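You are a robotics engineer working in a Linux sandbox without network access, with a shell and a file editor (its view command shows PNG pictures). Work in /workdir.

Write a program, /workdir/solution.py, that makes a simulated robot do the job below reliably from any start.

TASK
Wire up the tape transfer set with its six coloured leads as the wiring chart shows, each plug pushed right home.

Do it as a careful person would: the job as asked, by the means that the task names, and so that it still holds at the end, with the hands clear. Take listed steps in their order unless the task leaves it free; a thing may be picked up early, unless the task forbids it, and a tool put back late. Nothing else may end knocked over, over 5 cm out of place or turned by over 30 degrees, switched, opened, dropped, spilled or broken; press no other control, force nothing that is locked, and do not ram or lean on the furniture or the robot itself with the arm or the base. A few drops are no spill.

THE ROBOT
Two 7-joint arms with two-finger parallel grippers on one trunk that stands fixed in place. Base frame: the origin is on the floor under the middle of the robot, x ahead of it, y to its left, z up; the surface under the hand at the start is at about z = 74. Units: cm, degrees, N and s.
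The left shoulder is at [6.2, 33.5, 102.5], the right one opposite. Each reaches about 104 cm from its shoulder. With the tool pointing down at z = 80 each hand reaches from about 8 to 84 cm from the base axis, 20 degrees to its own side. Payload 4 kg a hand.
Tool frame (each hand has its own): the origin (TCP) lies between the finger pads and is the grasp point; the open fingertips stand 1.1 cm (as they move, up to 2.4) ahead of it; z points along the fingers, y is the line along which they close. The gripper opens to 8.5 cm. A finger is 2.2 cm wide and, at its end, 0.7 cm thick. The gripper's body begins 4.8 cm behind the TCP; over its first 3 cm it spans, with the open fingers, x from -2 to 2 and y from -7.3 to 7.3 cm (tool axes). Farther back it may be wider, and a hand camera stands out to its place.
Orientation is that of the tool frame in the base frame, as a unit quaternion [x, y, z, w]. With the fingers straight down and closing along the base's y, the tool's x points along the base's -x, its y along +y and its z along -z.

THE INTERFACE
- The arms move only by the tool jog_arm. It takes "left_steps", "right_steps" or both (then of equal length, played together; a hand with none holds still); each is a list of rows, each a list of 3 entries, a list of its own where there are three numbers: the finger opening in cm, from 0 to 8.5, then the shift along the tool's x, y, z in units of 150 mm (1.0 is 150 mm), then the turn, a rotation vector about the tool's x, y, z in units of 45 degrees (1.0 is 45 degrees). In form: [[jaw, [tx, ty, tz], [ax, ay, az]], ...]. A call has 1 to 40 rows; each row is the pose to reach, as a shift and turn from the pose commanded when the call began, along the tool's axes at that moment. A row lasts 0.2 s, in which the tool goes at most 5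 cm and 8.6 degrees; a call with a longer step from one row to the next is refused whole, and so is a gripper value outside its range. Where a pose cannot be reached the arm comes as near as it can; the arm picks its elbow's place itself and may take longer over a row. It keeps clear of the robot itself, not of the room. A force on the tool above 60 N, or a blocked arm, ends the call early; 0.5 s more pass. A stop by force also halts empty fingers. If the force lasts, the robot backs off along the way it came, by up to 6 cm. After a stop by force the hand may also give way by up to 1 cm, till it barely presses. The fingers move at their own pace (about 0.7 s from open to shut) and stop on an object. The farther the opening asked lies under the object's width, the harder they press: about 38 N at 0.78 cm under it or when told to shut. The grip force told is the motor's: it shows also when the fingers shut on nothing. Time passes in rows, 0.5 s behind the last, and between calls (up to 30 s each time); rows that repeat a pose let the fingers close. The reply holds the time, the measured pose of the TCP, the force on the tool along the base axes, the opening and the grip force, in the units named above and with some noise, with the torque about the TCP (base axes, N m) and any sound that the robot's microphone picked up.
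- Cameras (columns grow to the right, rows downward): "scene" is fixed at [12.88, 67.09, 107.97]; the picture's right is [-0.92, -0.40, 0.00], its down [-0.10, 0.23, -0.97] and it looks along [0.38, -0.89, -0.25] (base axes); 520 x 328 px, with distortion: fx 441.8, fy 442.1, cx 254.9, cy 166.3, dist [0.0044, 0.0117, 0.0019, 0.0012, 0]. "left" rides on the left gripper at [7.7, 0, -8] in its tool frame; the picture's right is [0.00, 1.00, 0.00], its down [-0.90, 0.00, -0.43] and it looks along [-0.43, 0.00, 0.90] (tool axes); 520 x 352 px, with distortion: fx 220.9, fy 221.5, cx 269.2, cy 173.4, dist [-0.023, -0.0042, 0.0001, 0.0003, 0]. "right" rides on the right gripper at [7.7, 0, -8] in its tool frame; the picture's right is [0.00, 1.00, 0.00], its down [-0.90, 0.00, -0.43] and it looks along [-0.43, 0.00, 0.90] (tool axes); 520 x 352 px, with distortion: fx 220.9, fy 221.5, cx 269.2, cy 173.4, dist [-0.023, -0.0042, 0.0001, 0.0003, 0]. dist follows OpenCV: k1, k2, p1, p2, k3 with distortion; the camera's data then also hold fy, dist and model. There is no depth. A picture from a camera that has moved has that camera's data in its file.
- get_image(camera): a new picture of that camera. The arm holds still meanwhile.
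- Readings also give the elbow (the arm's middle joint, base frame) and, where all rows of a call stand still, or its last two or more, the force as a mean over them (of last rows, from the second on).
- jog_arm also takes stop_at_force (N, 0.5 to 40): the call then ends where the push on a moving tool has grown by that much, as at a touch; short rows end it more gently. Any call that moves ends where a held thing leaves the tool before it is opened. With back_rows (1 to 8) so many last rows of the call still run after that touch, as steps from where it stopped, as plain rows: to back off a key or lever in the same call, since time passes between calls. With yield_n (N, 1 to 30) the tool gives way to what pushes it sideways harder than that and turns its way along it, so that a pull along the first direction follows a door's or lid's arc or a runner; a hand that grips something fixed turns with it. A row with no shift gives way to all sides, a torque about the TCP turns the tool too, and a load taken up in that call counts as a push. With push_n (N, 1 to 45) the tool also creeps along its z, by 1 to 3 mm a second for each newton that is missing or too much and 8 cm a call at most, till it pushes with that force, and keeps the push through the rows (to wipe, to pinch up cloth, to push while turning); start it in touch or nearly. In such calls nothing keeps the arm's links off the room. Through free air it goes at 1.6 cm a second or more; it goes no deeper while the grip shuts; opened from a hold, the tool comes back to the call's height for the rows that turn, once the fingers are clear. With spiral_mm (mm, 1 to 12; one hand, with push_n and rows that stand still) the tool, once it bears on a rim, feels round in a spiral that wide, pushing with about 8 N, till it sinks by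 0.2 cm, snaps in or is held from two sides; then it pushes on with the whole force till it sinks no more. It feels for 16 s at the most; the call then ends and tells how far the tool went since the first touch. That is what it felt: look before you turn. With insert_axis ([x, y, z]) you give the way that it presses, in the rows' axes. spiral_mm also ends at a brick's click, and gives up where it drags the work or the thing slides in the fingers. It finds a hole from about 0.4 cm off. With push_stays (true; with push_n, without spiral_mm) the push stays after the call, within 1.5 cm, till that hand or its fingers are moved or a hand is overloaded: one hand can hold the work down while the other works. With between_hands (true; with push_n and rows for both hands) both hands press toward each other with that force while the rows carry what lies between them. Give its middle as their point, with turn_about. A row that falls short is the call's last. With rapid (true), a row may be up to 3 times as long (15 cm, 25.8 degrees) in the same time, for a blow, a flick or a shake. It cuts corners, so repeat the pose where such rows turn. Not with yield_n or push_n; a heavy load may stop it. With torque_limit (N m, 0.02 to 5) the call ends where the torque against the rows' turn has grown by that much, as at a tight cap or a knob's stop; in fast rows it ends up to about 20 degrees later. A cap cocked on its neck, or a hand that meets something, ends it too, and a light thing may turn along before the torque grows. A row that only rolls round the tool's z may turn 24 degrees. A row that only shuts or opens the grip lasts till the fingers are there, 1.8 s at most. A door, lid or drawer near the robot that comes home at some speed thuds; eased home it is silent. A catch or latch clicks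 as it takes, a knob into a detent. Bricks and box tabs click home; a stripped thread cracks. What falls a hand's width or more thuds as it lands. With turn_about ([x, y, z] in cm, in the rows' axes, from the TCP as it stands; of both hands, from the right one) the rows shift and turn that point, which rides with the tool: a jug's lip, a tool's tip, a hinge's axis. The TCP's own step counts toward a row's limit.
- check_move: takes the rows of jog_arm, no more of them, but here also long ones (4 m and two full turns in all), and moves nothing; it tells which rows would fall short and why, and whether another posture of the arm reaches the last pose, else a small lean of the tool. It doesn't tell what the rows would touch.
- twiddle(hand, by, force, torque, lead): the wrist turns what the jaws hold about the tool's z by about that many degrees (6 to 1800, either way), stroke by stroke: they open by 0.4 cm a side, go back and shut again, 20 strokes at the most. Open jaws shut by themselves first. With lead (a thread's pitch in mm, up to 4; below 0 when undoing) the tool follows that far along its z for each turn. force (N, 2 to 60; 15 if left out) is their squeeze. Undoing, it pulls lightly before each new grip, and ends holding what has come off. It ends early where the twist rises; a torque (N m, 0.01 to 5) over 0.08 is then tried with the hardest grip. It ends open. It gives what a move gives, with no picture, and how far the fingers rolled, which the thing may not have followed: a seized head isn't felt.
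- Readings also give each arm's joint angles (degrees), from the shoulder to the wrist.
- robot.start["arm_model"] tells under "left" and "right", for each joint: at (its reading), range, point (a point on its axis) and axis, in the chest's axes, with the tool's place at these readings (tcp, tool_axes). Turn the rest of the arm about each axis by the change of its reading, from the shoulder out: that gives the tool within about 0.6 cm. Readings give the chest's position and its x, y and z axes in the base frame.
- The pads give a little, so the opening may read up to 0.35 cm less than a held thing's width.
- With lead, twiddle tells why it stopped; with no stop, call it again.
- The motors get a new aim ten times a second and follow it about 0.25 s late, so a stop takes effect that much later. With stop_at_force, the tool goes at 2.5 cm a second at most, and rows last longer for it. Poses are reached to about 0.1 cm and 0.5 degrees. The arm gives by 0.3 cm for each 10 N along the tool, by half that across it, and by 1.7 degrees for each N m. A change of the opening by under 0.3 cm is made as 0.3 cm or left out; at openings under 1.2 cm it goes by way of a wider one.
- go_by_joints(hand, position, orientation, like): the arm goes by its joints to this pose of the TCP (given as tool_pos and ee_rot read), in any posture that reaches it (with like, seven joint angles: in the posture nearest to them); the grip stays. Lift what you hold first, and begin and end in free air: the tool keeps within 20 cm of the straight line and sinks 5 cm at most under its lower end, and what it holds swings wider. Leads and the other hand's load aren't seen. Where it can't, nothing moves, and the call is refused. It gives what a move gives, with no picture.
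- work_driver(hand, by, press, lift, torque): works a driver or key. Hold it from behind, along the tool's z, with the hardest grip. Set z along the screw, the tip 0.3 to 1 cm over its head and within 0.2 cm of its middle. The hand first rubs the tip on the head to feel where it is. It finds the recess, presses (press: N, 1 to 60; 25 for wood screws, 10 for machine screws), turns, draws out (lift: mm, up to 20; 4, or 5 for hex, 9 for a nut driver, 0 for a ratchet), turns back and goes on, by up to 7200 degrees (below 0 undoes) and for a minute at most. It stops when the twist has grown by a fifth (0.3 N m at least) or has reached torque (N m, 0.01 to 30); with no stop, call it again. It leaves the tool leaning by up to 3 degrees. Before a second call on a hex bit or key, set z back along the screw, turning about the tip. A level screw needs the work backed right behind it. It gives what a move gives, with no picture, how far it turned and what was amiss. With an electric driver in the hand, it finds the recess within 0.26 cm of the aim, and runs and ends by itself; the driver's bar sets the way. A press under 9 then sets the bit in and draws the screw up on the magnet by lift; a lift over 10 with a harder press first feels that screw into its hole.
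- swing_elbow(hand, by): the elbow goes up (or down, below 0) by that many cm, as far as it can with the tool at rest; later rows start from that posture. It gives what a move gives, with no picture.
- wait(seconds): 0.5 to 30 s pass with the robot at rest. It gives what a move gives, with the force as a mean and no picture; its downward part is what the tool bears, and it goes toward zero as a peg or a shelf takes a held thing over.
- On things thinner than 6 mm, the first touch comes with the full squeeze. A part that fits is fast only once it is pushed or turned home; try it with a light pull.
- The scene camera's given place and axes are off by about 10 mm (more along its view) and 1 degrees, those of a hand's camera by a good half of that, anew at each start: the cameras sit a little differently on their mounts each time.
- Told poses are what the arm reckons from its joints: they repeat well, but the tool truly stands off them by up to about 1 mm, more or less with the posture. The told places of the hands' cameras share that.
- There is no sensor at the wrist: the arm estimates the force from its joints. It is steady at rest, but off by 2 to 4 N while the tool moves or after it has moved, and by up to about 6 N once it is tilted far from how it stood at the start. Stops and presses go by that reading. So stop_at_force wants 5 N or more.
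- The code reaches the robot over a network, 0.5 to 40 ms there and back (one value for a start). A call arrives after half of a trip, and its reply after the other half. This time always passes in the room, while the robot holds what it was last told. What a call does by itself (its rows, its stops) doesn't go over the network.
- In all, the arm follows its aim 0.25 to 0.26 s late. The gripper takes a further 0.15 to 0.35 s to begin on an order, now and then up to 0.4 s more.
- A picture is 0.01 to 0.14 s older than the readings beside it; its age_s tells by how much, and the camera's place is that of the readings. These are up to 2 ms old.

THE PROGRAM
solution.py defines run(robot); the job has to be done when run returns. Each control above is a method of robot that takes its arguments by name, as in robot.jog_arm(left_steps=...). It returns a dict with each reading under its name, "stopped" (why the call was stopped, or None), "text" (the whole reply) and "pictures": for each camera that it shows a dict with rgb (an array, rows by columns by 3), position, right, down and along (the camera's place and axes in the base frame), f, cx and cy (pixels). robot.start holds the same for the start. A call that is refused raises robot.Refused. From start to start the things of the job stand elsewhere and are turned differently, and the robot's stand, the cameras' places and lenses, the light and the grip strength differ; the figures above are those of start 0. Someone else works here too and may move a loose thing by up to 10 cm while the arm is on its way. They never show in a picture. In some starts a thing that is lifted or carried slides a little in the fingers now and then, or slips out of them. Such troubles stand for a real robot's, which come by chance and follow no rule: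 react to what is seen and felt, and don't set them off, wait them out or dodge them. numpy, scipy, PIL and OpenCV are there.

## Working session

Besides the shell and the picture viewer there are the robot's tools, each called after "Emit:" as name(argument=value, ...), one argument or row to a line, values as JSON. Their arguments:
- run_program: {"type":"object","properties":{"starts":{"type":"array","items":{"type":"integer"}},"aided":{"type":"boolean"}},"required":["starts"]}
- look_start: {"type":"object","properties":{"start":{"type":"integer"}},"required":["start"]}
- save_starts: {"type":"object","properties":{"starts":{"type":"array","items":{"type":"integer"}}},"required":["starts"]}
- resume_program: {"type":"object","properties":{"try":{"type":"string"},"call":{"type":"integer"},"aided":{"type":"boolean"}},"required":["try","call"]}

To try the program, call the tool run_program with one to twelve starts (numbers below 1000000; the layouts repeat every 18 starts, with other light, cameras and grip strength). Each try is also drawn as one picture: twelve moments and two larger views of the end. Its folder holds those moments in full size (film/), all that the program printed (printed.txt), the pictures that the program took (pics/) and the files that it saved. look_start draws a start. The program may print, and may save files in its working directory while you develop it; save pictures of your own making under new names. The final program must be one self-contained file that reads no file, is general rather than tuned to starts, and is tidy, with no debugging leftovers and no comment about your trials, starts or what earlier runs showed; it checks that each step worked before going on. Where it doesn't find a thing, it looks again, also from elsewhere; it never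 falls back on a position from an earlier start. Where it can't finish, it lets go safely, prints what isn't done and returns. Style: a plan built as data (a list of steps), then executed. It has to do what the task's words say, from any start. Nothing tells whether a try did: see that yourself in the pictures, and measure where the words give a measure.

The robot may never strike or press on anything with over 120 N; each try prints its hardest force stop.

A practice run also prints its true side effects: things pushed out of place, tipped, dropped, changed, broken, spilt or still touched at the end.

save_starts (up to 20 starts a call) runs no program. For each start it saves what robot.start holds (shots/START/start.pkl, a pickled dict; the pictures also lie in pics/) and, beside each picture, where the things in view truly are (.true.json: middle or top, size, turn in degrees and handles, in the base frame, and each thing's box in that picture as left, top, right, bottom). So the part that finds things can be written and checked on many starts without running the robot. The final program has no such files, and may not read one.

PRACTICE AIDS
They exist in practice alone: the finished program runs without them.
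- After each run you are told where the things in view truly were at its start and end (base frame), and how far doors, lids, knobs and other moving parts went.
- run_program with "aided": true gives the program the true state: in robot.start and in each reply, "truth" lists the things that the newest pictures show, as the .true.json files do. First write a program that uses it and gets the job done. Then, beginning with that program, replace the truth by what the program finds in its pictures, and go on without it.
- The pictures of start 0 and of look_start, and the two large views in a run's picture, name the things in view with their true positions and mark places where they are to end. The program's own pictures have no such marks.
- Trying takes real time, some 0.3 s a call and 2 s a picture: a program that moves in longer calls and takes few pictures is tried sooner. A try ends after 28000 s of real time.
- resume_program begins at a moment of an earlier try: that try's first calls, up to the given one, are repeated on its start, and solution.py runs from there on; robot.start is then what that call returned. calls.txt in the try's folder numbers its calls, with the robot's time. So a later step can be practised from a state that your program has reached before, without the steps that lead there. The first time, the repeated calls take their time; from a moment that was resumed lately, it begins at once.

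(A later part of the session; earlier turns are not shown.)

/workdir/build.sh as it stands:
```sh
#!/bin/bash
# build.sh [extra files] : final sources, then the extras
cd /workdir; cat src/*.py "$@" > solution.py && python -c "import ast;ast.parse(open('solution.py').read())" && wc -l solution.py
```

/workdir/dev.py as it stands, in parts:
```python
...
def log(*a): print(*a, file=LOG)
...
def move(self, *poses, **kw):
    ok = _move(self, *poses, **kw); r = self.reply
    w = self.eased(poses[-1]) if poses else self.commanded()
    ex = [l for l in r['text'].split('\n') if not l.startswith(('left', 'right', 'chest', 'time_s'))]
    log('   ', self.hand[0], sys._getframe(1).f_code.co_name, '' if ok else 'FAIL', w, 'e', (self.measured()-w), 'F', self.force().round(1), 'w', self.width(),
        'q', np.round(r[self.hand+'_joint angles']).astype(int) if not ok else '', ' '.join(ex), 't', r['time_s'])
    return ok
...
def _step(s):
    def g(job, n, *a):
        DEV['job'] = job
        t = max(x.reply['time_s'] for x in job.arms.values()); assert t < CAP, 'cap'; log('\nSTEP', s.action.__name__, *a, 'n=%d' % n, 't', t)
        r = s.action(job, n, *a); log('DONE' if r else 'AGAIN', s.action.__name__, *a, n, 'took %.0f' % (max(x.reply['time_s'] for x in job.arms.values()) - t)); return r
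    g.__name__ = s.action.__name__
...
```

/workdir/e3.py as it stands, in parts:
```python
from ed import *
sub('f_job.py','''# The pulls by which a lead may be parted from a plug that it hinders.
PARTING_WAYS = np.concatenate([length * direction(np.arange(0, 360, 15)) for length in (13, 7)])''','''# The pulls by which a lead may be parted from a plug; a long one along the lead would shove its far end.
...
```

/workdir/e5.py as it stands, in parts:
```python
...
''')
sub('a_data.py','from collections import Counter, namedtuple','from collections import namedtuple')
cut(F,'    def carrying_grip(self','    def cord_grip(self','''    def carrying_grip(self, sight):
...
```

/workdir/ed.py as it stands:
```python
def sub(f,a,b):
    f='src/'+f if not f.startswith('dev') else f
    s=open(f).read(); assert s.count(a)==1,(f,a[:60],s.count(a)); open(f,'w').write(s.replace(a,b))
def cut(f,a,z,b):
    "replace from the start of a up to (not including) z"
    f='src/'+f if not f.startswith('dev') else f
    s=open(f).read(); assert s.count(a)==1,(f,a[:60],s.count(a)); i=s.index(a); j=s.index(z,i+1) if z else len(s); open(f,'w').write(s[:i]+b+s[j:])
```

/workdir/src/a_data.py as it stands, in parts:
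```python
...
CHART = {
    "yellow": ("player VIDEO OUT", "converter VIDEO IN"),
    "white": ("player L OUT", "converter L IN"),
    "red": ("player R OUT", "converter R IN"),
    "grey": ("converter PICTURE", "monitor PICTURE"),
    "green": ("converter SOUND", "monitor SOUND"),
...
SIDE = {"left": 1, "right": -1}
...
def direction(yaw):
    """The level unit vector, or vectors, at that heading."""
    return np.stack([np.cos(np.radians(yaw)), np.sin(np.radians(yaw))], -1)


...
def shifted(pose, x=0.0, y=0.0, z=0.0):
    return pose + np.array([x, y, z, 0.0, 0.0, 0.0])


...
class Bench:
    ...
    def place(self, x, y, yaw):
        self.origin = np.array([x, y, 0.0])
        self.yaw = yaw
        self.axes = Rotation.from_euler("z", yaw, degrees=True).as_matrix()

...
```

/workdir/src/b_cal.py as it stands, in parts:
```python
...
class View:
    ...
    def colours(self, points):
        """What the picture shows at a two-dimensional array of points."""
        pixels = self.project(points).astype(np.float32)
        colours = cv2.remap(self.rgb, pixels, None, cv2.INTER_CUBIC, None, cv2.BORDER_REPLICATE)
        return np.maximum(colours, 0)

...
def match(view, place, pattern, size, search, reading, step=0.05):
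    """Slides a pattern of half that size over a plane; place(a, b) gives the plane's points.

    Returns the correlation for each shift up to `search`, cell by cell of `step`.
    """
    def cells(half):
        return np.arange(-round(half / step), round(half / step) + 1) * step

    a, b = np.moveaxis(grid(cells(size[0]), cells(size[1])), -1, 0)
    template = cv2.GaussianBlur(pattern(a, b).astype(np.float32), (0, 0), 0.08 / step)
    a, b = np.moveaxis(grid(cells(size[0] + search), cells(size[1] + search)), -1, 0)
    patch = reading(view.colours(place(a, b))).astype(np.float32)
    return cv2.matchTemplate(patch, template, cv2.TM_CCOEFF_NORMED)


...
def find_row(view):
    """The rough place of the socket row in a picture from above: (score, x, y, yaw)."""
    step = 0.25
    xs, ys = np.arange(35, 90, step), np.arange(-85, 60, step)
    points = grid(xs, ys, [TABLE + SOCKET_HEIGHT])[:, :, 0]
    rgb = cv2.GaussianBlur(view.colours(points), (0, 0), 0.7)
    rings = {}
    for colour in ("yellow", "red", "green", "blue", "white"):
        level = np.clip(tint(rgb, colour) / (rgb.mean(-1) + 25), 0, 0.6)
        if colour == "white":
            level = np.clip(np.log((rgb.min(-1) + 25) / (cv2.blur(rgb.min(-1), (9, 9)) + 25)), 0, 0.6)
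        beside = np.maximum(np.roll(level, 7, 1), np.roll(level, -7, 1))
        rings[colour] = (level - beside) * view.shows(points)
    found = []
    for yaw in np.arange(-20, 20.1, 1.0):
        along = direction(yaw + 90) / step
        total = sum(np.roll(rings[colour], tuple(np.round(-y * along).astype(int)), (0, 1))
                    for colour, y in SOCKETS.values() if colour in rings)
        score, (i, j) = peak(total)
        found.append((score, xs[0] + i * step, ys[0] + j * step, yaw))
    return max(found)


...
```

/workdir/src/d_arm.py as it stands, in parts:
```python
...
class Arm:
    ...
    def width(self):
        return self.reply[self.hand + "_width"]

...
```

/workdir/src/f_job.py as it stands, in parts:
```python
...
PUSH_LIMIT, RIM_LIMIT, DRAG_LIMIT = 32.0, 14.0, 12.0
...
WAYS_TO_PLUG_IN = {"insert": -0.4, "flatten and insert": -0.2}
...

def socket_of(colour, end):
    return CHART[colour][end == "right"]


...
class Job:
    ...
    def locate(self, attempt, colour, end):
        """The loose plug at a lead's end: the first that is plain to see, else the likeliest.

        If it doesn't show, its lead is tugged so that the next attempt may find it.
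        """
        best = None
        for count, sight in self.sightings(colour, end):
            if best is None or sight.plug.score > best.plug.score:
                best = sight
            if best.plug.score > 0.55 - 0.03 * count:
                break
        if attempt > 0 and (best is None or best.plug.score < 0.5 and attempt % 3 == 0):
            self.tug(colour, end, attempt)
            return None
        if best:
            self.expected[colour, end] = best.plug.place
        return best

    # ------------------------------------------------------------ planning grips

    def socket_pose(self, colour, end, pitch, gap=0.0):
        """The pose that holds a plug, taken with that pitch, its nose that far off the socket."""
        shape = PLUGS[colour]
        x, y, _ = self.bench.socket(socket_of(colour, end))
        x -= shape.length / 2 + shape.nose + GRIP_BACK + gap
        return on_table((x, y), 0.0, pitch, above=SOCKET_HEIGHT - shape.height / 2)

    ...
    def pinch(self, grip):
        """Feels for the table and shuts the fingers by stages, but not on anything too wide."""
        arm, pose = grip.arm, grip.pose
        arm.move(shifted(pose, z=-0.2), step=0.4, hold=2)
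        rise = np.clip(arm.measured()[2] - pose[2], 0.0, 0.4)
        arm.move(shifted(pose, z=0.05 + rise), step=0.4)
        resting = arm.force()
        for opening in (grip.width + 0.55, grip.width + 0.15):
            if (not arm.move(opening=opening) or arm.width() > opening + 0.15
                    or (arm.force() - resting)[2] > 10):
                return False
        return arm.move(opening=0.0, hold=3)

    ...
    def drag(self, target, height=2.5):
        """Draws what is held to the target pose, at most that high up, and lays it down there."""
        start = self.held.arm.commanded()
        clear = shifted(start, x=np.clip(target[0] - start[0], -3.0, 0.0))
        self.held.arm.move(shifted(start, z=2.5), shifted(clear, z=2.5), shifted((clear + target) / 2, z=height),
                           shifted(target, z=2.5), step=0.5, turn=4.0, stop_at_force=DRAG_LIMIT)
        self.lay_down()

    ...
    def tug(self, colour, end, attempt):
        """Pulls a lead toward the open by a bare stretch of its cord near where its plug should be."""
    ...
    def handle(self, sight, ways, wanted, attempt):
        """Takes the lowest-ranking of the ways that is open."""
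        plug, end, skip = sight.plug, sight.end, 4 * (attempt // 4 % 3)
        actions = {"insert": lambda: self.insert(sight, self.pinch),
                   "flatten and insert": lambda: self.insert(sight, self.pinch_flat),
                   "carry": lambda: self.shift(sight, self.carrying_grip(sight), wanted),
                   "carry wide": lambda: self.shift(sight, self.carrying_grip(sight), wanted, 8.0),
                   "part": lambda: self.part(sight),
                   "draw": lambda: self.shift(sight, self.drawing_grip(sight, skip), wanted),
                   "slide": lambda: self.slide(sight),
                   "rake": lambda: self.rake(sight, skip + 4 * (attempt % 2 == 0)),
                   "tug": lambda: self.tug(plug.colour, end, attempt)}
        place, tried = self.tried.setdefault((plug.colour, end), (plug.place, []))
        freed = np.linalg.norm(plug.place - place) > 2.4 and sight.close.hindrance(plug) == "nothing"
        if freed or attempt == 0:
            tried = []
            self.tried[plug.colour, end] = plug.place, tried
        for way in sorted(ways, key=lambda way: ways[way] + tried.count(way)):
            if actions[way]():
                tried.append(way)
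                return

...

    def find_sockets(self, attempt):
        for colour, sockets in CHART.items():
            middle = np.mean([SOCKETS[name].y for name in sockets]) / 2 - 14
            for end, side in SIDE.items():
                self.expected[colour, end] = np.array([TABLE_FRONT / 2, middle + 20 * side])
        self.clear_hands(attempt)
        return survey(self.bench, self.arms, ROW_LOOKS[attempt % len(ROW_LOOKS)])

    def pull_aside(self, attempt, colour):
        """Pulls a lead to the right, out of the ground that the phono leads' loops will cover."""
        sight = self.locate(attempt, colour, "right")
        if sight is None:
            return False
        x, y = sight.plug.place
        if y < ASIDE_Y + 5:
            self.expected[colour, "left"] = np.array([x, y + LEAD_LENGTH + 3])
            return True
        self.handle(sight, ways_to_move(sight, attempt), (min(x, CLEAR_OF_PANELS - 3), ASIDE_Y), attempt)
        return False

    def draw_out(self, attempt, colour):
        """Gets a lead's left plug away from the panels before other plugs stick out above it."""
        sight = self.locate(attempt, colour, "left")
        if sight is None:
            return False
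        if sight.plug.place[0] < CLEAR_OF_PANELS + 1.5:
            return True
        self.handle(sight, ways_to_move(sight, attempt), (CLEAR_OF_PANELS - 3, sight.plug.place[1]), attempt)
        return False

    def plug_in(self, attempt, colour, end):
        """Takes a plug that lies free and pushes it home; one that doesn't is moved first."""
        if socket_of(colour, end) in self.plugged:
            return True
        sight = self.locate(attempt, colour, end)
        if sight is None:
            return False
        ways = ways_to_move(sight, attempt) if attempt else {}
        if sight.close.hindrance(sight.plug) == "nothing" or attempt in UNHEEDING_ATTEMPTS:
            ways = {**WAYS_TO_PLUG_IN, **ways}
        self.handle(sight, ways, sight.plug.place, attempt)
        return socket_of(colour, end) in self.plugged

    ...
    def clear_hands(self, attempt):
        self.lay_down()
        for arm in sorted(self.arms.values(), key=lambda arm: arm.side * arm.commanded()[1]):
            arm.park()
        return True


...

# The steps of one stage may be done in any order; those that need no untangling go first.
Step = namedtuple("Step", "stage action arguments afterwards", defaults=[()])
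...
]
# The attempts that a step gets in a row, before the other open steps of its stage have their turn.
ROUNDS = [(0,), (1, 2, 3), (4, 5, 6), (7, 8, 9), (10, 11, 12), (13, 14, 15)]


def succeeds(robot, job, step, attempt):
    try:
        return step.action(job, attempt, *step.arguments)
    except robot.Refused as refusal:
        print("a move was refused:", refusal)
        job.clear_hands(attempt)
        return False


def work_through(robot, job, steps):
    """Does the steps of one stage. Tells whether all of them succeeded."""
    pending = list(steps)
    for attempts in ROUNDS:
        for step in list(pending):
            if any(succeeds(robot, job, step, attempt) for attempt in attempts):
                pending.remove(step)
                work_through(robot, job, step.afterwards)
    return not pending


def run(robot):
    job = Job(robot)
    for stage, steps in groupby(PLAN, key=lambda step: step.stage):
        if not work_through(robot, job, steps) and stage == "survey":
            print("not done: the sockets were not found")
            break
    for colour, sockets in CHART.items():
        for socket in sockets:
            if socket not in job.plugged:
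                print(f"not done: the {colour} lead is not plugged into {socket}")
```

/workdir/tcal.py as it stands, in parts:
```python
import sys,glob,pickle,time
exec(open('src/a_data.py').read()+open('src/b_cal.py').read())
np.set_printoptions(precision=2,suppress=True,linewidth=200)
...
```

```bash
cd /workdir && mkdir -p old/src028 && cp src/*.py old/src028/ && cat > e29.py <<'EOF'
from ed import *
f='f_job.py'
sub(f,'''def socket_of(colour, end):''','''class NotFound(Exception):
    """A plug doesn't show in any picture."""


def socket_of(colour, end):''')
cut(f,'''        if attempt > 0 and (best is None''','''    # ------------------------------------------------------------ planning grips''','''        if best is None or (best.plug.score < 0.5 and attempt > 0 and attempt % 3 == 0):
            if attempt > 0:
                self.tug(colour, end, attempt)
            raise NotFound
        self.expected[colour, end] = best.plug.place
        return best

''')
sub(f,'''If it doesn't show, its lead is tugged so that the next attempt may find it.''','''If it doesn't show, its lead is tugged so that a later attempt may find it.''')
sub(f,'''        sight = self.locate(attempt, colour, "right")
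        if sight is None:
            return False
''','''        sight = self.locate(attempt, colour, "right")
''')
sub(f,'''        sight = self.locate(attempt, colour, "left")
        if sight is None:
            return False
''','''        sight = self.locate(attempt, colour, "left")
''')
sub(f,'''        sight = self.locate(attempt, colour, end)
        if sight is None:
            return False
''','''        sight = self.locate(attempt, colour, end)
''')
sub(f,'arm.width() > opening + 0.15','arm.width() > opening + 0.1')
sub(f,'''        if freed or attempt == 0:
            tried = []
''','''        if freed or attempt == 0:
            tried = [way for way in tried if way in WAYS_TO_PLUG_IN][-1:]
''')
cut(f,'''# The steps of one stage may be done in any order''','''def run(robot):''','''# The attempts that a step gets in a row, before the other open steps of its stage have their turn.
ROUNDS = [(0,), (1, 2, 3), (4, 5, 6), (7, 8, 9), (10, 11, 12), (13, 14, 15)]
# The steps of one stage may be done in any order; those that need no untangling go first.
# Steps that only prepare others get fewer rounds.
Step = namedtuple("Step", "stage action arguments rounds afterwards", defaults=[len(ROUNDS), ()])
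PHONO_LEADS, OTHER_LEADS = ("red", "white", "yellow"), ("grey", "blue", "green")
MAKE_ROOM = [Step("make room", Job.pull_aside, (colour,), rounds=4) for colour in OTHER_LEADS]
PLAN = [
    Step("survey", Job.find_sockets, ()),
    *MAKE_ROOM,
    *[Step("free the phono plugs", Job.draw_out, (colour,), rounds=3) for colour in PHONO_LEADS],
    *[Step("player", Job.plug_in, (colour, "left")) for colour in PHONO_LEADS],
    # A phono plug may take a lead along that lies on its cord, so room is made again after each.
    *[Step("converter inputs", Job.plug_in, (colour, "right"), afterwards=MAKE_ROOM)
      for colour in reversed(PHONO_LEADS)],
    *[Step("free the other plugs", Job.draw_out, (colour,), rounds=3) for colour in OTHER_LEADS],
    *[Step("converter outputs", Job.plug_in, (colour, "left")) for colour in ("blue", "green", "grey")],
    *[Step("monitor and drive", Job.plug_in, (colour, "right")) for colour in ("grey", "green", "blue")],
    *[Step(stage, Job.confirm, (colour, end))
      for stage in ("inspect", "inspect after any mending") for colour in CHART for end in SIDE],
    Step("finish", Job.clear_hands, ()),
]


def succeeds(robot, job, step, attempts):
    """Gives a step its turn, which ends early if its plug is nowhere to be seen."""
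    for attempt in attempts:
        try:
            if step.action(job, attempt, *step.arguments):
                return True
        except NotFound:
            break
        except robot.Refused as refusal:
            print("a move was refused:", refusal)
            job.clear_hands(attempt)
    return False


def work_through(robot, job, steps):
    """Does the steps of one stage. Tells whether all of them succeeded."""
    pending = list(steps)
    for count, attempts in enumerate(ROUNDS):
        for step in list(pending):
            if count < step.rounds and succeeds(robot, job, step, attempts):
                pending.remove(step)
                work_through(robot, job, step.afterwards)
    return not pending


''')
sub('dev.py','''        r = s.action(job, n, *a); log(''','''        try: r = s.action(job, n, *a)
        except NotFound: log('AGAIN', s.action.__name__, *a, n, 'took %.0f' % (max(x.reply['time_s'] for x in job.arms.values()) - t), 'NOTFOUND'); raise
        log(''')
EOF
python e29.py && ./build.sh && cat tplan.py | head -30 && python smoke.py 2>&1 | tail -15
```

```text
1460 solution.py
from t0 import *
class Stub:
    Refused=Exception
    start=pickle.load(open('shots/0/start.pkl','rb'))
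def job_at(x,y,yaw=0):
    j=Job(Stub()); j.bench.place(x,y,yaw); return j
if __name__=='__main__':
    j=job_at(51.4,8.1); a=j.arms['right']
    f=j.socket_pose('grey','right',24.); b=shifted(f,x=-9,z=2.4)
    t=time.time(); P=a.path([np.array([-16,-60,80,-90,24,0.]),np.array([-16,-54,82,0,24,0.]),b,f],2,6); print(time.time()-t)
    for p in P[::3]: print(p, np.linalg.norm(a.in_base(p)[0]-31*a.in_base(p)[1][:,2]-a.shoulder).round(1))
    print(max(np.degrees(Rotation.from_matrix(tool_axes(*p[3:]).T@tool_axes(*q[3:])).magnitude()) for p,q in zip(P,P[1:])))
Plug(colour='grey', place=array([-14.  , -27.69]), yaw=np.float64(93.76588219002701), score=np.float32(0.86901706)) {'slide': 0.0, 'draw': 0.2, 'part': 0.3, 'carry wide': 0.5, 'tug': 0.6, 'rake': 0.8}
insert ['insert'] {'converter PICTURE'} 0.3
flatten and insert ['insert', 'flatten and insert'] {'converter PICTURE'} 0.3
carry ['insert', 'flatten and insert', 'carry'] set() 0.4
draw ['insert', 'flatten and insert', 'carry'] set() 0.1
rake ['insert', 'flatten and insert', 'carry', 'rake'] set() 0.1
tug ['insert', 'flatten and insert', 'carry', 'rake'] set() 0.3
slide ['insert', 'flatten and insert', 'carry', 'rake', 'slide'] set() 0.4
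False (array([-11.7 , -28.19]), []) True
False (array([-11.7 , -28.19]), ['slide']) True
False (array([-11.7 , -28.19]), ['slide', 'carry wide']) True
```

```bash
cd /workdir && cat > e30.py <<'EOF'
from ed import *
sub('b_cal.py','''    patch = reading(view.colours(place(a, b))).astype(np.float32)
    return cv2.matchTemplate(patch, template,''','''    plane = reading(view.colours(place(a, b))).astype(np.float32)
    return cv2.matchTemplate(plane, template,''')
sub('b_cal.py','''        along = direction(yaw + 90) / step
        total = sum(np.roll(rings[colour], tuple(np.round(-y * along)''','''        row = direction(yaw + 90) / step
        total = sum(np.roll(rings[colour], tuple(np.round(-y * row)''')
sub('f_job.py','def find_sockets(self, attempt):','def measure_bench(self, attempt):')
sub('f_job.py','Job.find_sockets','Job.measure_bench')
import re,glob
for f in sorted(glob.glob('src/*.py')):
    s=open(f).read().strip('\n')+'\n'
    if not f.endswith('a_data.py'): s='\n\n'+s
    open(f,'w').write(s)
EOF
python e30.py && ./build.sh && python - <<'EOF'
import ast,re,collections
s=open('/workdir/solution.py').read(); t=ast.parse(s)
names=set()
for n in ast.walk(t):
    if isinstance(n,(ast.FunctionDef,ast.ClassDef)): names.add(n.name)
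    elif isinstance(n,ast.Name) and isinstance(n.ctx,ast.Store): names.add(n.id)
    elif isinstance(n,ast.alias): names.add(n.asname or n.name)
    elif isinstance(n,ast.arg): names.add(n.arg)
    elif isinstance(n,ast.Attribute) and isinstance(n.ctx,ast.Store): names.add(n.attr)
for n in sorted(names):
    if len(re.findall(r'\b'+re.escape(n)+r'\b',s))<2: print('once',n)
L=s.split('\n')
print([ (i+1,len(l)) for i,l in enumerate(L) if len(l)>112])
print(collections.Counter(len(l)//5*5 for l in L if len(l)>99))
print('blank3',[i for i in range(len(L)-3) if L[i]==L[i+1]==L[i+2]==''])
# unused locals / args
for f in ast.walk(t):
    if isinstance(f,ast.FunctionDef):
        st={n.id for n in ast.walk(f) if isinstance(n,ast.Name) and isinstance(n.ctx,ast.Store)}|{a.arg for a in f.args.args}
        ld={n.id for n in ast.walk(f) if isinstance(n,ast.Name) and isinstance(n.ctx,ast.Load)}
        if st-ld-{'_','self'}: print(f.name,st-ld)
EOF
python -m pyflakes solution.py 2>&1 | head
```

```text
1459 solution.py
[(1158, 113)]
Counter({100: 37, 105: 18, 110: 4})
blank3 []
clear_hands {'attempt'}
python3.13: No module named pyflakes
```

```bash
cd /workdir && cat > e31.py <<'EOF'
from ed import *
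sub('f_job.py','''        self.held.arm.move(shifted(start, z=2.5), shifted(clear, z=2.5), shifted((clear + target) / 2, z=height),
                           shifted(target, z=2.5), step=0.5, turn=4.0, stop_at_force=DRAG_LIMIT)
''','''        ways = [shifted(start, z=2.5), shifted(clear, z=2.5),
                shifted((clear + target) / 2, z=height), shifted(target, z=2.5)]
        self.held.arm.move(*ways, step=0.5, turn=4.0, stop_at_force=DRAG_LIMIT)
''')
EOF
python e31.py && ./build.sh && python smoke.py 2>&1 | tail -3 && ./build.sh dev.py
```

```text
1460 solution.py
False (array([-11.7 , -28.19]), []) True
False (array([-11.7 , -28.19]), ['slide']) True
False (array([-11.7 , -28.19]), ['slide', 'carry wide']) True
1540 solution.py
```

Emit:
run_program(
  starts=[607,642,643,625,661,679,697,660,678,696,682,690],
  aided=true,
)

```text
start 607: the program ran to its end; ended at 1582 s after 1058 calls; force stops 0; side effects: none; picture: runs/029_start607/film.png
truly, at the start (base frame, cm): yellow lead middle [47.4, -0.7, 74.3]; yellow plug middle [47.2, 23.4, 74.6], turned 1.0 degrees; yellow plug middle [50.8, -24.3, 74.6], turned -158.0 degrees; white lead middle [33.1, -3.7, 74.3]; white plug middle [30.8, 20.3, 74.6], turned 5.0 degrees; white plug middle [35.2, -27.8, 74.6], turned -175.0 degrees; red lead middle [38.4, -3.1, 74.3]; red plug middle [38.3, 21.0, 74.6], turned 0.0 degrees; red plug middle [38.4, -27.3, 74.6], turned -180.0 degrees; grey lead middle [48.6, -9.2, 74.3]; grey plug middle [49.8, 14.5, 74.5], turned -7.0 degrees; grey plug middle [46.7, -32.9, 74.5], turned 170.0 degrees; green lead middle [32.9, -18.0, 74.2]; green plug middle [31.5, 6.3, 74.5], turned 3.0 degrees; green plug middle [34.3, -42.3, 74.5],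 turned -177.0 degrees; blue lead middle [50.7, -19.0, 74.4]
truly, at the end (base frame, cm): yellow lead middle [43.2, 9.1, 76.0]; yellow plug middle [55.1, 18.1, 78.0], turned -90.0 degrees; yellow plug middle [55.1, 5.5, 78.0], turned -90.0 degrees; white lead middle [42.7, 8.8, 76.0]; white plug middle [55.1, 14.7, 78.0], turned -90.0 degrees; white plug middle [55.1, 2.1, 78.0], turned -90.0 degrees; red lead middle [42.8, 5.5, 75.9]; red plug middle [55.1, 11.4, 78.0], turned -91.0 degrees; red plug middle [55.1, -1.3, 78.0], turned -90.0 degrees; grey lead middle [48.8, -20.9, 76.3]; grey plug middle [55.1, -5.5, 78.0], turned -89.0 degrees; grey plug middle [55.1, -22.5, 78.0], turned -89.0 degrees; green lead middle [43.1, -18.9, 75.9]; green plug middle [55.3, -9.5, 78.0], turned -90.0 degrees; green plug middle [55.4, -27.5, 78.0], turned -90.0 degrees; blue lead middle [47.0, -21.2, 75.8]

start 642: the program ran to its end; ended at 1024 s after 687 calls; force stops 0; side effects: none; picture: runs/029_start642/film.png
truly, at the start (base frame, cm): yellow lead middle [47.8, 11.4, 74.3]; yellow plug middle [46.7, 35.5, 74.6], turned 2.0 degrees; yellow plug middle [48.6, -12.7, 74.6], turned -178.0 degrees; white lead middle [31.8, 7.0, 74.5]; white plug middle [35.9, 30.3, 74.6], turned -6.0 degrees; white plug middle [19.3, -11.9, 74.7], turned 119.0 degrees; red lead middle [28.3, 13.6, 74.3]; red plug middle [31.6, 37.6, 74.6], turned -8.0 degrees; red plug middle [24.8, -10.3, 74.6], turned 172.0 degrees; grey lead middle [44.0, 3.8, 74.4]; grey plug middle [49.0, 27.4, 74.6], turned -15.0 degrees; grey plug middle [39.1, -19.7, 74.6], turned 167.0 degrees; green lead middle [29.5, -8.9, 74.2]; green plug middle [29.4, 15.3, 74.5], turned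 -3.0 degrees; green plug middle [32.2, -33.1, 74.5], turned -175.0 degrees; blue lead middle [39.6, -9.6, 74.2]
truly, at the end (base frame, cm): yellow lead middle [37.6, 21.6, 76.0]; yellow plug middle [50.1, 28.1, 78.0], turned -91.0 degrees; yellow plug middle [50.1, 15.5, 78.0], turned -90.0 degrees; white lead middle [37.8, 17.6, 75.9]; white plug middle [50.1, 24.7, 78.0], turned -91.0 degrees; white plug middle [50.1, 12.1, 78.0], turned -89.0 degrees; red lead middle [37.6, 15.6, 76.0]; red plug middle [50.1, 21.3, 78.0], turned -90.0 degrees; red plug middle [50.1, 8.7, 78.0], turned -90.0 degrees; grey lead middle [38.0, -3.8, 75.9]; grey plug middle [50.1, 4.5, 78.0], turned -90.0 degrees; grey plug middle [50.1, -12.5, 78.0], turned -90.0 degrees; green lead middle [38.3, -7.7, 75.7]; green plug middle [50.3, 0.5, 78.0], turned -90.0 degrees; green plug middle [50.3, -17.5, 78.0], turned -90.0 degrees; blue lead middle [38.9, -15.4, 75.8]

start 643: the program ran to its end; ended at 1524 s after 1046 calls; force stops 0; side effects: none; picture: runs/029_start643/film.png
truly, at the start (base frame, cm): yellow lead middle [47.4, -0.7, 74.3]; yellow plug middle [47.3, 23.4, 74.6], turned 1.0 degrees; yellow plug middle [50.8, -24.3, 74.6], turned -158.0 degrees; white lead middle [33.1, -3.8, 74.3]; white plug middle [30.8, 20.3, 74.6], turned 5.0 degrees; white plug middle [35.2, -27.8, 74.6], turned -175.0 degrees; red lead middle [38.4, -3.2, 74.3]; red plug middle [38.3, 21.0, 74.6], turned 0.0 degrees; red plug middle [38.4, -27.3, 74.6], turned -180.0 degrees; grey lead middle [48.6, -9.2, 74.3]; grey plug middle [49.9, 14.5, 74.5], turned -7.0 degrees; grey plug middle [46.7, -33.0, 74.5], turned 170.0 degrees; green lead middle [32.9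, -18.0, 74.2]; green plug middle [31.5, 6.3, 74.5], turned 3.0 degrees; green plug middle [34.3, -42.3, 74.5], turned -177.0 degrees; blue lead middle [50.7, -19.1, 74.4]
truly, at the end (base frame, cm): yellow lead middle [48.6, 4.8, 76.2]; yellow plug middle [55.1, 18.1, 78.0], turned -90.0 degrees; yellow plug middle [55.1, 5.5, 78.0], turned -90.0 degrees; white lead middle [42.7, 8.7, 76.0]; white plug middle [55.1, 14.7, 78.0], turned -90.0 degrees; white plug middle [55.1, 2.1, 78.0], turned -90.0 degrees; red lead middle [42.6, 5.0, 75.8]; red plug middle [55.1, 11.3, 78.0], turned -90.0 degrees; red plug middle [55.1, -1.3, 78.0], turned -90.0 degrees; grey lead middle [44.5, -17.0, 75.8]; grey plug middle [55.1, -5.5, 78.0], turned -91.0 degrees; grey plug middle [55.1, -22.5, 78.0], turned -90.0 degrees; green lead middle [44.1, -19.4, 75.3]; green plug middle [55.3, -9.5, 78.0], turned -90.0 degrees; green plug middle [55.3, -27.5, 78.0], turned -89.0 degrees; blue lead middle [44.5, -23.8, 76.1]

start 625: the program ran to its end; ended at 1419 s after 909 calls; force stops 0; side effects: none; picture: runs/029_start625/film.png
truly, at the start (base frame, cm): yellow lead middle [47.4, -0.7, 74.3]; yellow plug middle [47.3, 23.4, 74.6], turned 1.0 degrees; yellow plug middle [50.8, -24.3, 74.6], turned -158.0 degrees; white lead middle [33.1, -3.8, 74.3]; white plug middle [30.8, 20.3, 74.6], turned 5.0 degrees; white plug middle [35.2, -27.8, 74.6], turned -175.0 degrees; red lead middle [38.4, -3.2, 74.3]; red plug middle [38.3, 21.0, 74.6], turned 0.0 degrees; red plug middle [38.4, -27.3, 74.6], turned -180.0 degrees; grey lead middle [48.6, -9.2, 74.3]; grey plug middle [49.9, 14.5, 74.5], turned -7.0 degrees; grey plug middle [46.7, -33.0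, 74.5], turned 170.0 degrees; green lead middle [32.9, -18.0, 74.2]; green plug middle [31.5, 6.3, 74.5], turned 3.0 degrees; green plug middle [34.3, -42.3, 74.5], turned -177.0 degrees; blue lead middle [50.7, -19.1, 74.4]
truly, at the end (base frame, cm): yellow lead middle [43.6, 8.2, 75.9]; yellow plug middle [55.1, 18.1, 78.0], turned -90.0 degrees; yellow plug middle [55.1, 5.5, 78.0], turned -90.0 degrees; white lead middle [42.7, 7.6, 76.0]; white plug middle [55.1, 14.7, 78.0], turned -91.0 degrees; white plug middle [55.1, 2.1, 78.0], turned -90.0 degrees; red lead middle [42.6, 5.9, 75.9]; red plug middle [55.1, 11.3, 78.0], turned -91.0 degrees; red plug middle [55.1, -1.3, 78.0], turned -90.0 degrees; grey lead middle [44.2, -17.3, 76.2]; grey plug middle [55.1, -5.5, 78.0], turned -90.0 degrees; grey plug middle [55.1, -22.5, 78.0], turned -90.0 degrees; green lead middle [45.3, -18.0, 76.4]; green plug middle [55.3, -9.5, 78.0], turned -90.0 degrees; green plug middle [55.3, -27.5, 78.0], turned -91.0 degrees; blue lead middle [44.2, -24.4, 76.0]

start 661: the program ran to its end; ended at 1677 s after 1077 calls; force stops 0; side effects: none; picture: runs/029_start661/film.png
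truly, at the start (base frame, cm): yellow lead middle [47.4, -0.7, 74.3]; yellow plug middle [47.2, 23.4, 74.6], turned 1.0 degrees; yellow plug middle [50.8, -24.3, 74.6], turned -158.0 degrees; white lead middle [33.1, -3.7, 74.3]; white plug middle [30.8, 20.3, 74.6], turned 5.0 degrees; white plug middle [35.2, -27.8, 74.6], turned -175.0 degrees; red lead middle [38.4, -3.1, 74.3]; red plug middle [38.3, 21.0, 74.6], turned 0.0 degrees; red plug middle [38.4, -27.3, 74.6], turned -180.0 degrees; grey lead middle [48.6, -9.2, 74.3]; grey plug middle [49.8, 14.5, 74.5], turned -7.0 degrees; grey plug middle [46.7, -32.9, 74.5], turned 170.0 degrees; green lead middle [32.9, -18.0, 74.2]; green plug middle [31.5, 6.3, 74.5], turned 3.0 degrees; green plug middle [34.3, -42.3, 74.5], turned -177.0 degrees; blue lead middle [50.7, -19.0, 74.4]
truly, at the end (base frame, cm): yellow lead middle [43.4, 8.6, 76.0]; yellow plug middle [55.1, 18.1, 78.0], turned -90.0 degrees; yellow plug middle [55.1, 5.5, 78.0], turned -89.0 degrees; white lead middle [42.6, 7.9, 76.0]; white plug middle [55.1, 14.7, 78.0], turned -90.0 degrees; white plug middle [55.0, 2.1, 78.0], turned -90.0 degrees; red lead middle [42.6, 5.1, 75.7]; red plug middle [55.1, 11.3, 78.0], turned -91.0 degrees; red plug middle [55.0, -1.3, 78.0], turned -89.0 degrees; grey lead middle [44.0, -16.5, 76.1]; grey plug middle [55.1, -5.5, 78.0], turned -90.0 degrees; grey plug middle [55.1, -22.5, 78.0], turned -90.0 degrees; green lead middle [43.4, -17.4, 75.7]; green plug middle [55.3, -9.5, 78.0], turned -90.0 degrees; green plug middle [55.3, -27.5, 78.0], turned -90.0 degrees; blue lead middle [44.4, -24.1, 75.7]

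start 679: the program ran to its end; ended at 1111 s after 767 calls; force stops 0; side effects: none; picture: runs/029_start679/film.png
truly, at the start (base frame, cm): yellow lead middle [47.4, -0.7, 74.3]; yellow plug middle [47.2, 23.4, 74.6], turned 1.0 degrees; yellow plug middle [50.8, -24.3, 74.6], turned -158.0 degrees; white lead middle [33.1, -3.7, 74.3]; white plug middle [30.8, 20.3, 74.6], turned 5.0 degrees; white plug middle [35.2, -27.8, 74.6], turned -175.0 degrees; red lead middle [38.4, -3.1, 74.3]; red plug middle [38.3, 21.0, 74.6], turned 0.0 degrees; red plug middle [38.4, -27.3, 74.6], turned -180.0 degrees; grey lead middle [48.6, -9.2, 74.3]; grey plug middle [49.8, 14.5, 74.5], turned -7.0 degrees; grey plug middle [46.7, -32.9, 74.5], turned 170.0 degrees; green lead middle [32.9, -18.0, 74.2]; green plug middle [31.5, 6.3, 74.5], turned 3.0 degrees; green plug middle [34.3, -42.3, 74.5], turned -177.0 degrees; blue lead middle [50.7, -19.0, 74.4]
truly, at the end (base frame, cm): yellow lead middle [43.3, 8.7, 76.0]; yellow plug middle [55.1, 18.1, 78.0], turned -90.0 degrees; yellow plug middle [55.1, 5.5, 78.0], turned -90.0 degrees; white lead middle [42.6, 8.7, 75.9]; white plug middle [55.1, 14.7, 78.0], turned -90.0 degrees; white plug middle [55.1, 2.1, 78.0], turned -90.0 degrees; red lead middle [42.8, 5.9, 76.0]; red plug middle [55.1, 11.3, 78.0], turned -90.0 degrees; red plug middle [55.1, -1.3, 78.0], turned -90.0 degrees; grey lead middle [44.0, -16.4, 76.0]; grey plug middle [55.1, -5.5, 78.0], turned -90.0 degrees; grey plug middle [55.1, -22.5, 78.0], turned -90.0 degrees; green lead middle [43.6, -19.1, 75.6]; green plug middle [55.4, -9.5, 78.0], turned -90.0 degrees; green plug middle [55.4, -27.5, 78.0], turned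 -90.0 degrees; blue lead middle [44.4, -24.1, 75.9]

start 697: the program ran to its end; ended at 1023 s after 691 calls; force stops 0; side effects: none; picture: runs/029_start697/film.png
truly, at the start (base frame, cm): yellow lead middle [47.4, -0.7, 74.3]; yellow plug middle [47.2, 23.4, 74.6], turned 1.0 degrees; yellow plug middle [50.8, -24.3, 74.6], turned -158.0 degrees; white lead middle [33.1, -3.7, 74.3]; white plug middle [30.8, 20.3, 74.6], turned 5.0 degrees; white plug middle [35.2, -27.8, 74.6], turned -175.0 degrees; red lead middle [38.4, -3.1, 74.3]; red plug middle [38.3, 21.0, 74.6], turned 0.0 degrees; red plug middle [38.4, -27.3, 74.6], turned -180.0 degrees; grey lead middle [48.6, -9.2, 74.3]; grey plug middle [49.8, 14.5, 74.5], turned -7.0 degrees; grey plug middle [46.7, -32.9, 74.5], turned 170.0 degrees; green lead middle [32.9, -18.0, 74.2]; green plug middle [31.5, 6.3, 74.5], turned 3.0 degrees; green plug middle [34.3, -42.3, 74.5], turned -177.0 degrees; blue lead middle [50.7, -19.0, 74.4]
truly, at the end (base frame, cm): yellow lead middle [43.2, 8.8, 75.9]; yellow plug middle [55.1, 18.1, 78.0], turned -90.0 degrees; yellow plug middle [55.1, 5.5, 78.0], turned -90.0 degrees; white lead middle [42.6, 8.6, 75.9]; white plug middle [55.1, 14.7, 78.0], turned -90.0 degrees; white plug middle [55.1, 2.1, 77.9], turned -89.0 degrees; red lead middle [42.8, 5.9, 76.0]; red plug middle [55.1, 11.3, 78.0], turned -90.0 degrees; red plug middle [55.1, -1.3, 78.0], turned -90.0 degrees; grey lead middle [43.3, -15.0, 75.7]; grey plug middle [55.1, -5.5, 78.0], turned -90.0 degrees; grey plug middle [55.1, -22.5, 77.9], turned -89.0 degrees; green lead middle [44.0, -19.5, 75.9]; green plug middle [55.2, -9.5, 78.0], turned -90.0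 degrees; green plug middle [55.2, -27.5, 78.0], turned -89.0 degrees; blue lead middle [43.8, -25.5, 75.8]

start 660: the program ran to its end; ended at 968 s after 646 calls; force stops 0; side effects: none; picture: runs/029_start660/film.png
truly, at the start (base frame, cm): yellow lead middle [47.8, 11.4, 74.3]; yellow plug middle [46.7, 35.5, 74.6], turned 2.0 degrees; yellow plug middle [48.6, -12.7, 74.6], turned -178.0 degrees; white lead middle [31.8, 7.0, 74.5]; white plug middle [35.9, 30.3, 74.6], turned -6.0 degrees; white plug middle [19.3, -11.9, 74.7], turned 119.0 degrees; red lead middle [28.3, 13.6, 74.3]; red plug middle [31.6, 37.6, 74.6], turned -8.0 degrees; red plug middle [24.8, -10.3, 74.6], turned 172.0 degrees; grey lead middle [44.0, 3.8, 74.4]; grey plug middle [48.9, 27.4, 74.6], turned -15.0 degrees; grey plug middle [39.1, -19.7, 74.6], turned 167.0 degrees; green lead middle [29.5, -8.9, 74.2]; green plug middle [29.4, 15.4, 74.5], turned -3.0 degrees; green plug middle [32.2, -33.0, 74.5], turned -175.0 degrees; blue lead middle [39.6, -9.6, 74.2]
truly, at the end (base frame, cm): yellow lead middle [38.1, 19.3, 76.0]; yellow plug middle [50.1, 28.1, 78.0], turned -90.0 degrees; yellow plug middle [50.1, 15.5, 78.0], turned -90.0 degrees; white lead middle [37.7, 18.6, 76.1]; white plug middle [50.1, 24.7, 78.0], turned -91.0 degrees; white plug middle [50.0, 12.1, 78.0], turned -89.0 degrees; red lead middle [37.8, 16.0, 76.1]; red plug middle [50.1, 21.3, 78.0], turned -90.0 degrees; red plug middle [50.1, 8.7, 78.0], turned -90.0 degrees; grey lead middle [38.4, -5.4, 75.8]; grey plug middle [50.1, 4.5, 78.0], turned -90.0 degrees; grey plug middle [50.1, -12.5, 78.0], turned -90.0 degrees; green lead middle [38.6, -9.4,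 75.7]; green plug middle [50.3, 0.5, 78.0], turned -90.0 degrees; green plug middle [50.3, -17.5, 78.0], turned -90.0 degrees; blue lead middle [38.9, -15.0, 75.9]

start 678: the program ran to its end; ended at 1136 s after 753 calls; force stops 0; side effects: none; picture: runs/029_start678/film.png
truly, at the start (base frame, cm): yellow lead middle [47.8, 11.4, 74.3]; yellow plug middle [46.7, 35.5, 74.6], turned 2.0 degrees; yellow plug middle [48.6, -12.7, 74.6], turned -178.0 degrees; white lead middle [31.8, 7.0, 74.5]; white plug middle [35.9, 30.3, 74.6], turned -6.0 degrees; white plug middle [19.3, -11.9, 74.7], turned 119.0 degrees; red lead middle [28.3, 13.6, 74.3]; red plug middle [31.6, 37.6, 74.6], turned -8.0 degrees; red plug middle [24.8, -10.3, 74.6], turned 172.0 degrees; grey lead middle [44.0, 3.8, 74.4]; grey plug middle [49.0, 27.4, 74.6], turned -15.0 degrees; grey plug middle [39.1, -19.7, 74.6], turned 167.0 degrees; green lead middle [29.5, -8.9, 74.2]; green plug middle [29.4, 15.3, 74.5], turned -3.0 degrees; green plug middle [32.2, -33.1, 74.5], turned -175.0 degrees; blue lead middle [39.6, -9.6, 74.2]
truly, at the end (base frame, cm): yellow lead middle [37.6, 21.6, 76.0]; yellow plug middle [50.1, 28.1, 78.0], turned -90.0 degrees; yellow plug middle [50.1, 15.5, 78.0], turned -90.0 degrees; white lead middle [37.8, 18.1, 75.9]; white plug middle [50.1, 24.7, 78.0], turned -91.0 degrees; white plug middle [50.1, 12.1, 78.0], turned -90.0 degrees; red lead middle [37.6, 15.2, 75.9]; red plug middle [50.1, 21.3, 78.0], turned -91.0 degrees; red plug middle [50.1, 8.7, 78.0], turned -90.0 degrees; grey lead middle [38.1, -3.6, 75.9]; grey plug middle [50.1, 4.5, 78.0], turned -90.0 degrees; grey plug middle [50.1, -12.5, 78.0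], turned -90.0 degrees; green lead middle [38.1, -7.9, 75.8]; green plug middle [50.3, 0.5, 78.0], turned -90.0 degrees; green plug middle [50.3, -17.5, 78.0], turned -90.0 degrees; blue lead middle [38.9, -15.4, 75.8]

start 696: the program ran to its end; ended at 1129 s after 748 calls; force stops 0; side effects: none; picture: runs/029_start696/film.png
truly, at the start (base frame, cm): yellow lead middle [47.8, 11.4, 74.3]; yellow plug middle [46.7, 35.5, 74.6], turned 2.0 degrees; yellow plug middle [48.6, -12.7, 74.6], turned -178.0 degrees; white lead middle [31.8, 7.0, 74.5]; white plug middle [35.9, 30.3, 74.6], turned -6.0 degrees; white plug middle [19.3, -11.9, 74.7], turned 119.0 degrees; red lead middle [28.3, 13.6, 74.3]; red plug middle [31.6, 37.6, 74.6], turned -8.0 degrees; red plug middle [24.8, -10.3, 74.6], turned 172.0 degrees; grey lead middle [44.0, 3.8, 74.4]; grey plug middle [49.0, 27.4, 74.6], turned -15.0 degrees; grey plug middle [39.1, -19.7, 74.6], turned 167.0 degrees; green lead middle [29.5, -8.9, 74.2]; green plug middle [29.4, 15.3, 74.5], turned -3.0 degrees; green plug middle [32.2, -33.1, 74.5], turned -175.0 degrees; blue lead middle [39.6, -9.6, 74.2]
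truly, at the end (base frame, cm): yellow lead middle [38.4, 18.4, 76.0]; yellow plug middle [50.1, 28.1, 78.0], turned -90.0 degrees; yellow plug middle [50.0, 15.4, 77.9], turned -87.0 degrees; white lead middle [37.9, 18.4, 75.9]; white plug middle [50.1, 24.7, 78.0], turned -91.0 degrees; white plug middle [50.1, 12.1, 78.0], turned -90.0 degrees; red lead middle [37.9, 16.1, 76.0]; red plug middle [50.1, 21.3, 78.0], turned -91.0 degrees; red plug middle [50.1, 8.7, 78.0], turned -90.0 degrees; grey lead middle [38.7, -6.0, 75.7]; grey plug middle [50.1, 4.5, 78.0], turned -90.0 degrees; grey plug middle [50.0, -12.5, 78.0], turned -89.0 degrees; green lead middle [38.2, -8.5, 75.8]; green plug middle [50.3, 0.5, 78.0], turned -90.0 degrees; green plug middle [50.3, -17.5, 78.0], turned -90.0 degrees; blue lead middle [38.9, -15.1, 75.9]

start 682: the program ran to its end; ended at 940 s after 632 calls; force stops 0; side effects: none; picture: runs/029_start682/film.png
truly, at the start (base frame, cm): yellow lead middle [43.8, 11.9, 74.3]; yellow plug middle [41.4, 35.9, 74.6], turned 2.0 degrees; yellow plug middle [44.9, -12.1, 74.6], turned 180.0 degrees; white lead middle [40.7, 3.0, 74.3]; white plug middle [43.1, 27.0, 74.7], turned -3.0 degrees; white plug middle [37.0, -20.8, 74.6], turned 173.0 degrees; red lead middle [41.4, 14.3, 74.3]; red plug middle [46.2, 37.8, 74.6], turned -5.0 degrees; red plug middle [36.4, -9.2, 74.6], turned 168.0 degrees; grey lead middle [49.0, 5.0, 74.3]; grey plug middle [46.9, 29.0, 74.6], turned 11.0 degrees; grey plug middle [49.0, -19.0, 74.5], turned 179.0 degrees; green lead middle [32.6, -10.0, 74.2]; green plug middle [31.6, 14.3, 74.5], turned 2.0 degrees; green plug middle [33.6, -34.3, 74.5], turned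 -178.0 degrees; blue lead middle [47.1, 12.9, 74.3]
truly, at the end (base frame, cm): yellow lead middle [43.2, 18.6, 76.1]; yellow plug middle [55.1, 28.1, 78.0], turned -91.0 degrees; yellow plug middle [55.0, 15.5, 78.0], turned -90.0 degrees; white lead middle [43.2, 16.0, 75.9]; white plug middle [55.1, 24.7, 78.0], turned -89.0 degrees; white plug middle [55.0, 12.1, 78.0], turned -89.0 degrees; red lead middle [42.9, 16.0, 75.9]; red plug middle [55.0, 21.3, 78.0], turned -91.0 degrees; red plug middle [55.0, 8.7, 78.0], turned -90.0 degrees; grey lead middle [43.5, -5.4, 76.0]; grey plug middle [55.1, 4.5, 78.0], turned -90.0 degrees; grey plug middle [55.1, -12.5, 78.0], turned -90.0 degrees; green lead middle [43.6, -7.6, 75.8]; green plug middle [55.3, 0.5, 78.0], turned -90.0 degrees; green plug middle [55.3, -17.5, 78.0], turned -90.0 degrees; blue lead middle [44.6, -13.4, 76.0]

start 690: the program ran to its end; ended at 981 s after 648 calls; force stops 0; side effects: none; picture: runs/029_start690/film.png
truly, at the start (base frame, cm): yellow lead middle [54.2, 6.6, 74.3]; yellow plug middle [59.1, 30.3, 74.6], turned -12.0 degrees; yellow plug middle [49.1, -17.0, 74.6], turned 168.0 degrees; white lead middle [33.1, -6.2, 74.3]; white plug middle [33.0, 18.0, 74.6], turned 0.0 degrees; white plug middle [32.9, -30.3, 74.6], turned 180.0 degrees; red lead middle [41.6, -3.0, 74.3]; red plug middle [40.5, 21.1, 74.6], turned 3.0 degrees; red plug middle [42.7, -27.2, 74.6], turned -177.0 degrees; grey lead middle [58.0, -4.4, 74.3]; grey plug middle [58.2, 19.7, 74.7], turned -2.0 degrees; grey plug middle [58.4, -28.5, 74.5], turned -179.0 degrees; green lead middle [40.3, -17.3, 74.2]; green plug middle [39.2, 7.1, 74.5], turned 3.0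 degrees; green plug middle [41.4, -41.6, 74.5], turned -177.0 degrees; blue lead middle [46.6, -18.8, 74.2]
truly, at the end (base frame, cm): yellow lead middle [48.0, 10.7, 75.9]; yellow plug middle [60.1, 18.1, 78.0], turned -91.0 degrees; yellow plug middle [60.1, 5.5, 78.0], turned -90.0 degrees; white lead middle [47.6, 9.0, 76.2]; white plug middle [60.1, 14.7, 78.0], turned -90.0 degrees; white plug middle [60.1, 2.1, 78.0], turned -90.0 degrees; red lead middle [47.6, 4.9, 76.0]; red plug middle [60.0, 11.3, 78.0], turned -90.0 degrees; red plug middle [60.1, -1.3, 78.0], turned -90.0 degrees; grey lead middle [48.7, -15.6, 75.7]; grey plug middle [60.1, -5.5, 78.0], turned -90.0 degrees; grey plug middle [60.1, -22.5, 78.0], turned -90.0 degrees; green lead middle [48.1, -17.8, 75.9]; green plug middle [60.2, -9.5, 78.0], turned -90.0 degrees; green plug middle [60.3, -27.5, 78.0], turned -90.0 degrees; blue lead middle [48.9, -25.5, 75.8]
```

```bash
cd /workdir && for d in runs/029_start*; do echo "$d: $(head -c 300 $d/printed.txt | tr '\n' '|')"; done; python stats4.py 029 2>&1 | tail -30 | cut -c1-220; grep -c "pop" runs/029_start*/out.txt | tr '\n' ' '
```

```text
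runs/029_start607: 
runs/029_start625: 
runs/029_start642: 
runs/029_start643: 
runs/029_start660: 
runs/029_start661: 
runs/029_start678: 
runs/029_start679: 
runs/029_start682: 
runs/029_start690: 
runs/029_start696: 
runs/029_start697: 
029_start607 13 [(('yellow', 'left'), 4), (('blue', 'left'), 8)]
029_start625 13 [(('yellow', 'left'), 4), (('yellow', 'right'), 5), (('blue', 'left'), 7)]
029_start643 13 [(('yellow', 'right'), 4), (('grey', 'left'), 8)]
029_start661 13 [(('white', 'left'), 15)]
029_start696 12 [(('blue', 'left'), 5)]
('flat', 'later', 'cord') {'home1': 1}
('flat', 'later', 'nothing') {'home1': 4}
('plain', 'first', 'nothing') {'home1': 100, 'amiss': 2, 'nohover': 2, 'home2': 1}
('plain', 'later', 'nothing') {'home1': 39, 'amiss': 1, 'nohover': 9, 'rim': 1}
('cord', 'carry', '') freed 0 not 3
('cord', 'carry', 'False') freed 1 not 5
('cord', 'carry', 'True') freed 9 not 3
('cord', 'draw', 'True') freed 2 not 0
('cord', 'part', 'False') freed 0 not 1
('cord', 'part', 'True') freed 5 not 4
('cord', 'slide', '') freed 4 not 1
('cord', 'wide', '') freed 0 not 2
('cord', 'wide', 'False') freed 0 not 2
('cord', 'wide', 'True') freed 1 not 0
('more', 'draw', 'False') freed 0 not 1
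('more', 'draw', 'True') freed 0 not 4
('more', 'part', 'True') freed 0 not 1
('more', 'rake', '') freed 0 not 1
('more', 'slide', '') freed 4 not 0
('more', 'tug', 'True') freed 0 not 2
('more', 'wide', '') freed 0 not 2
029_start607 blue left 0 nothing  amiss; 029_start643 blue left 0 nothing  amiss; 029_start643 grey left 7 nothing  amiss; 029_start678 white left 0 nothing  home2; 029_start679 grey left 1 nothing  rim; 
runs/029_start607/out.txt:0 runs/029_start625/out.txt:0 runs/029_start642/out.txt:0 runs/029_start643/out.txt:1 runs/029_start660/out.txt:0 runs/029_start661/out.txt:0 runs/029_start678/out.txt:0 runs/029_start679/out.txt:0 runs/029_start682/out.txt:0 runs/029_start690/out.txt:0 runs/029_start696/out.txt:0 runs/029_start697/out.txt:0 
```

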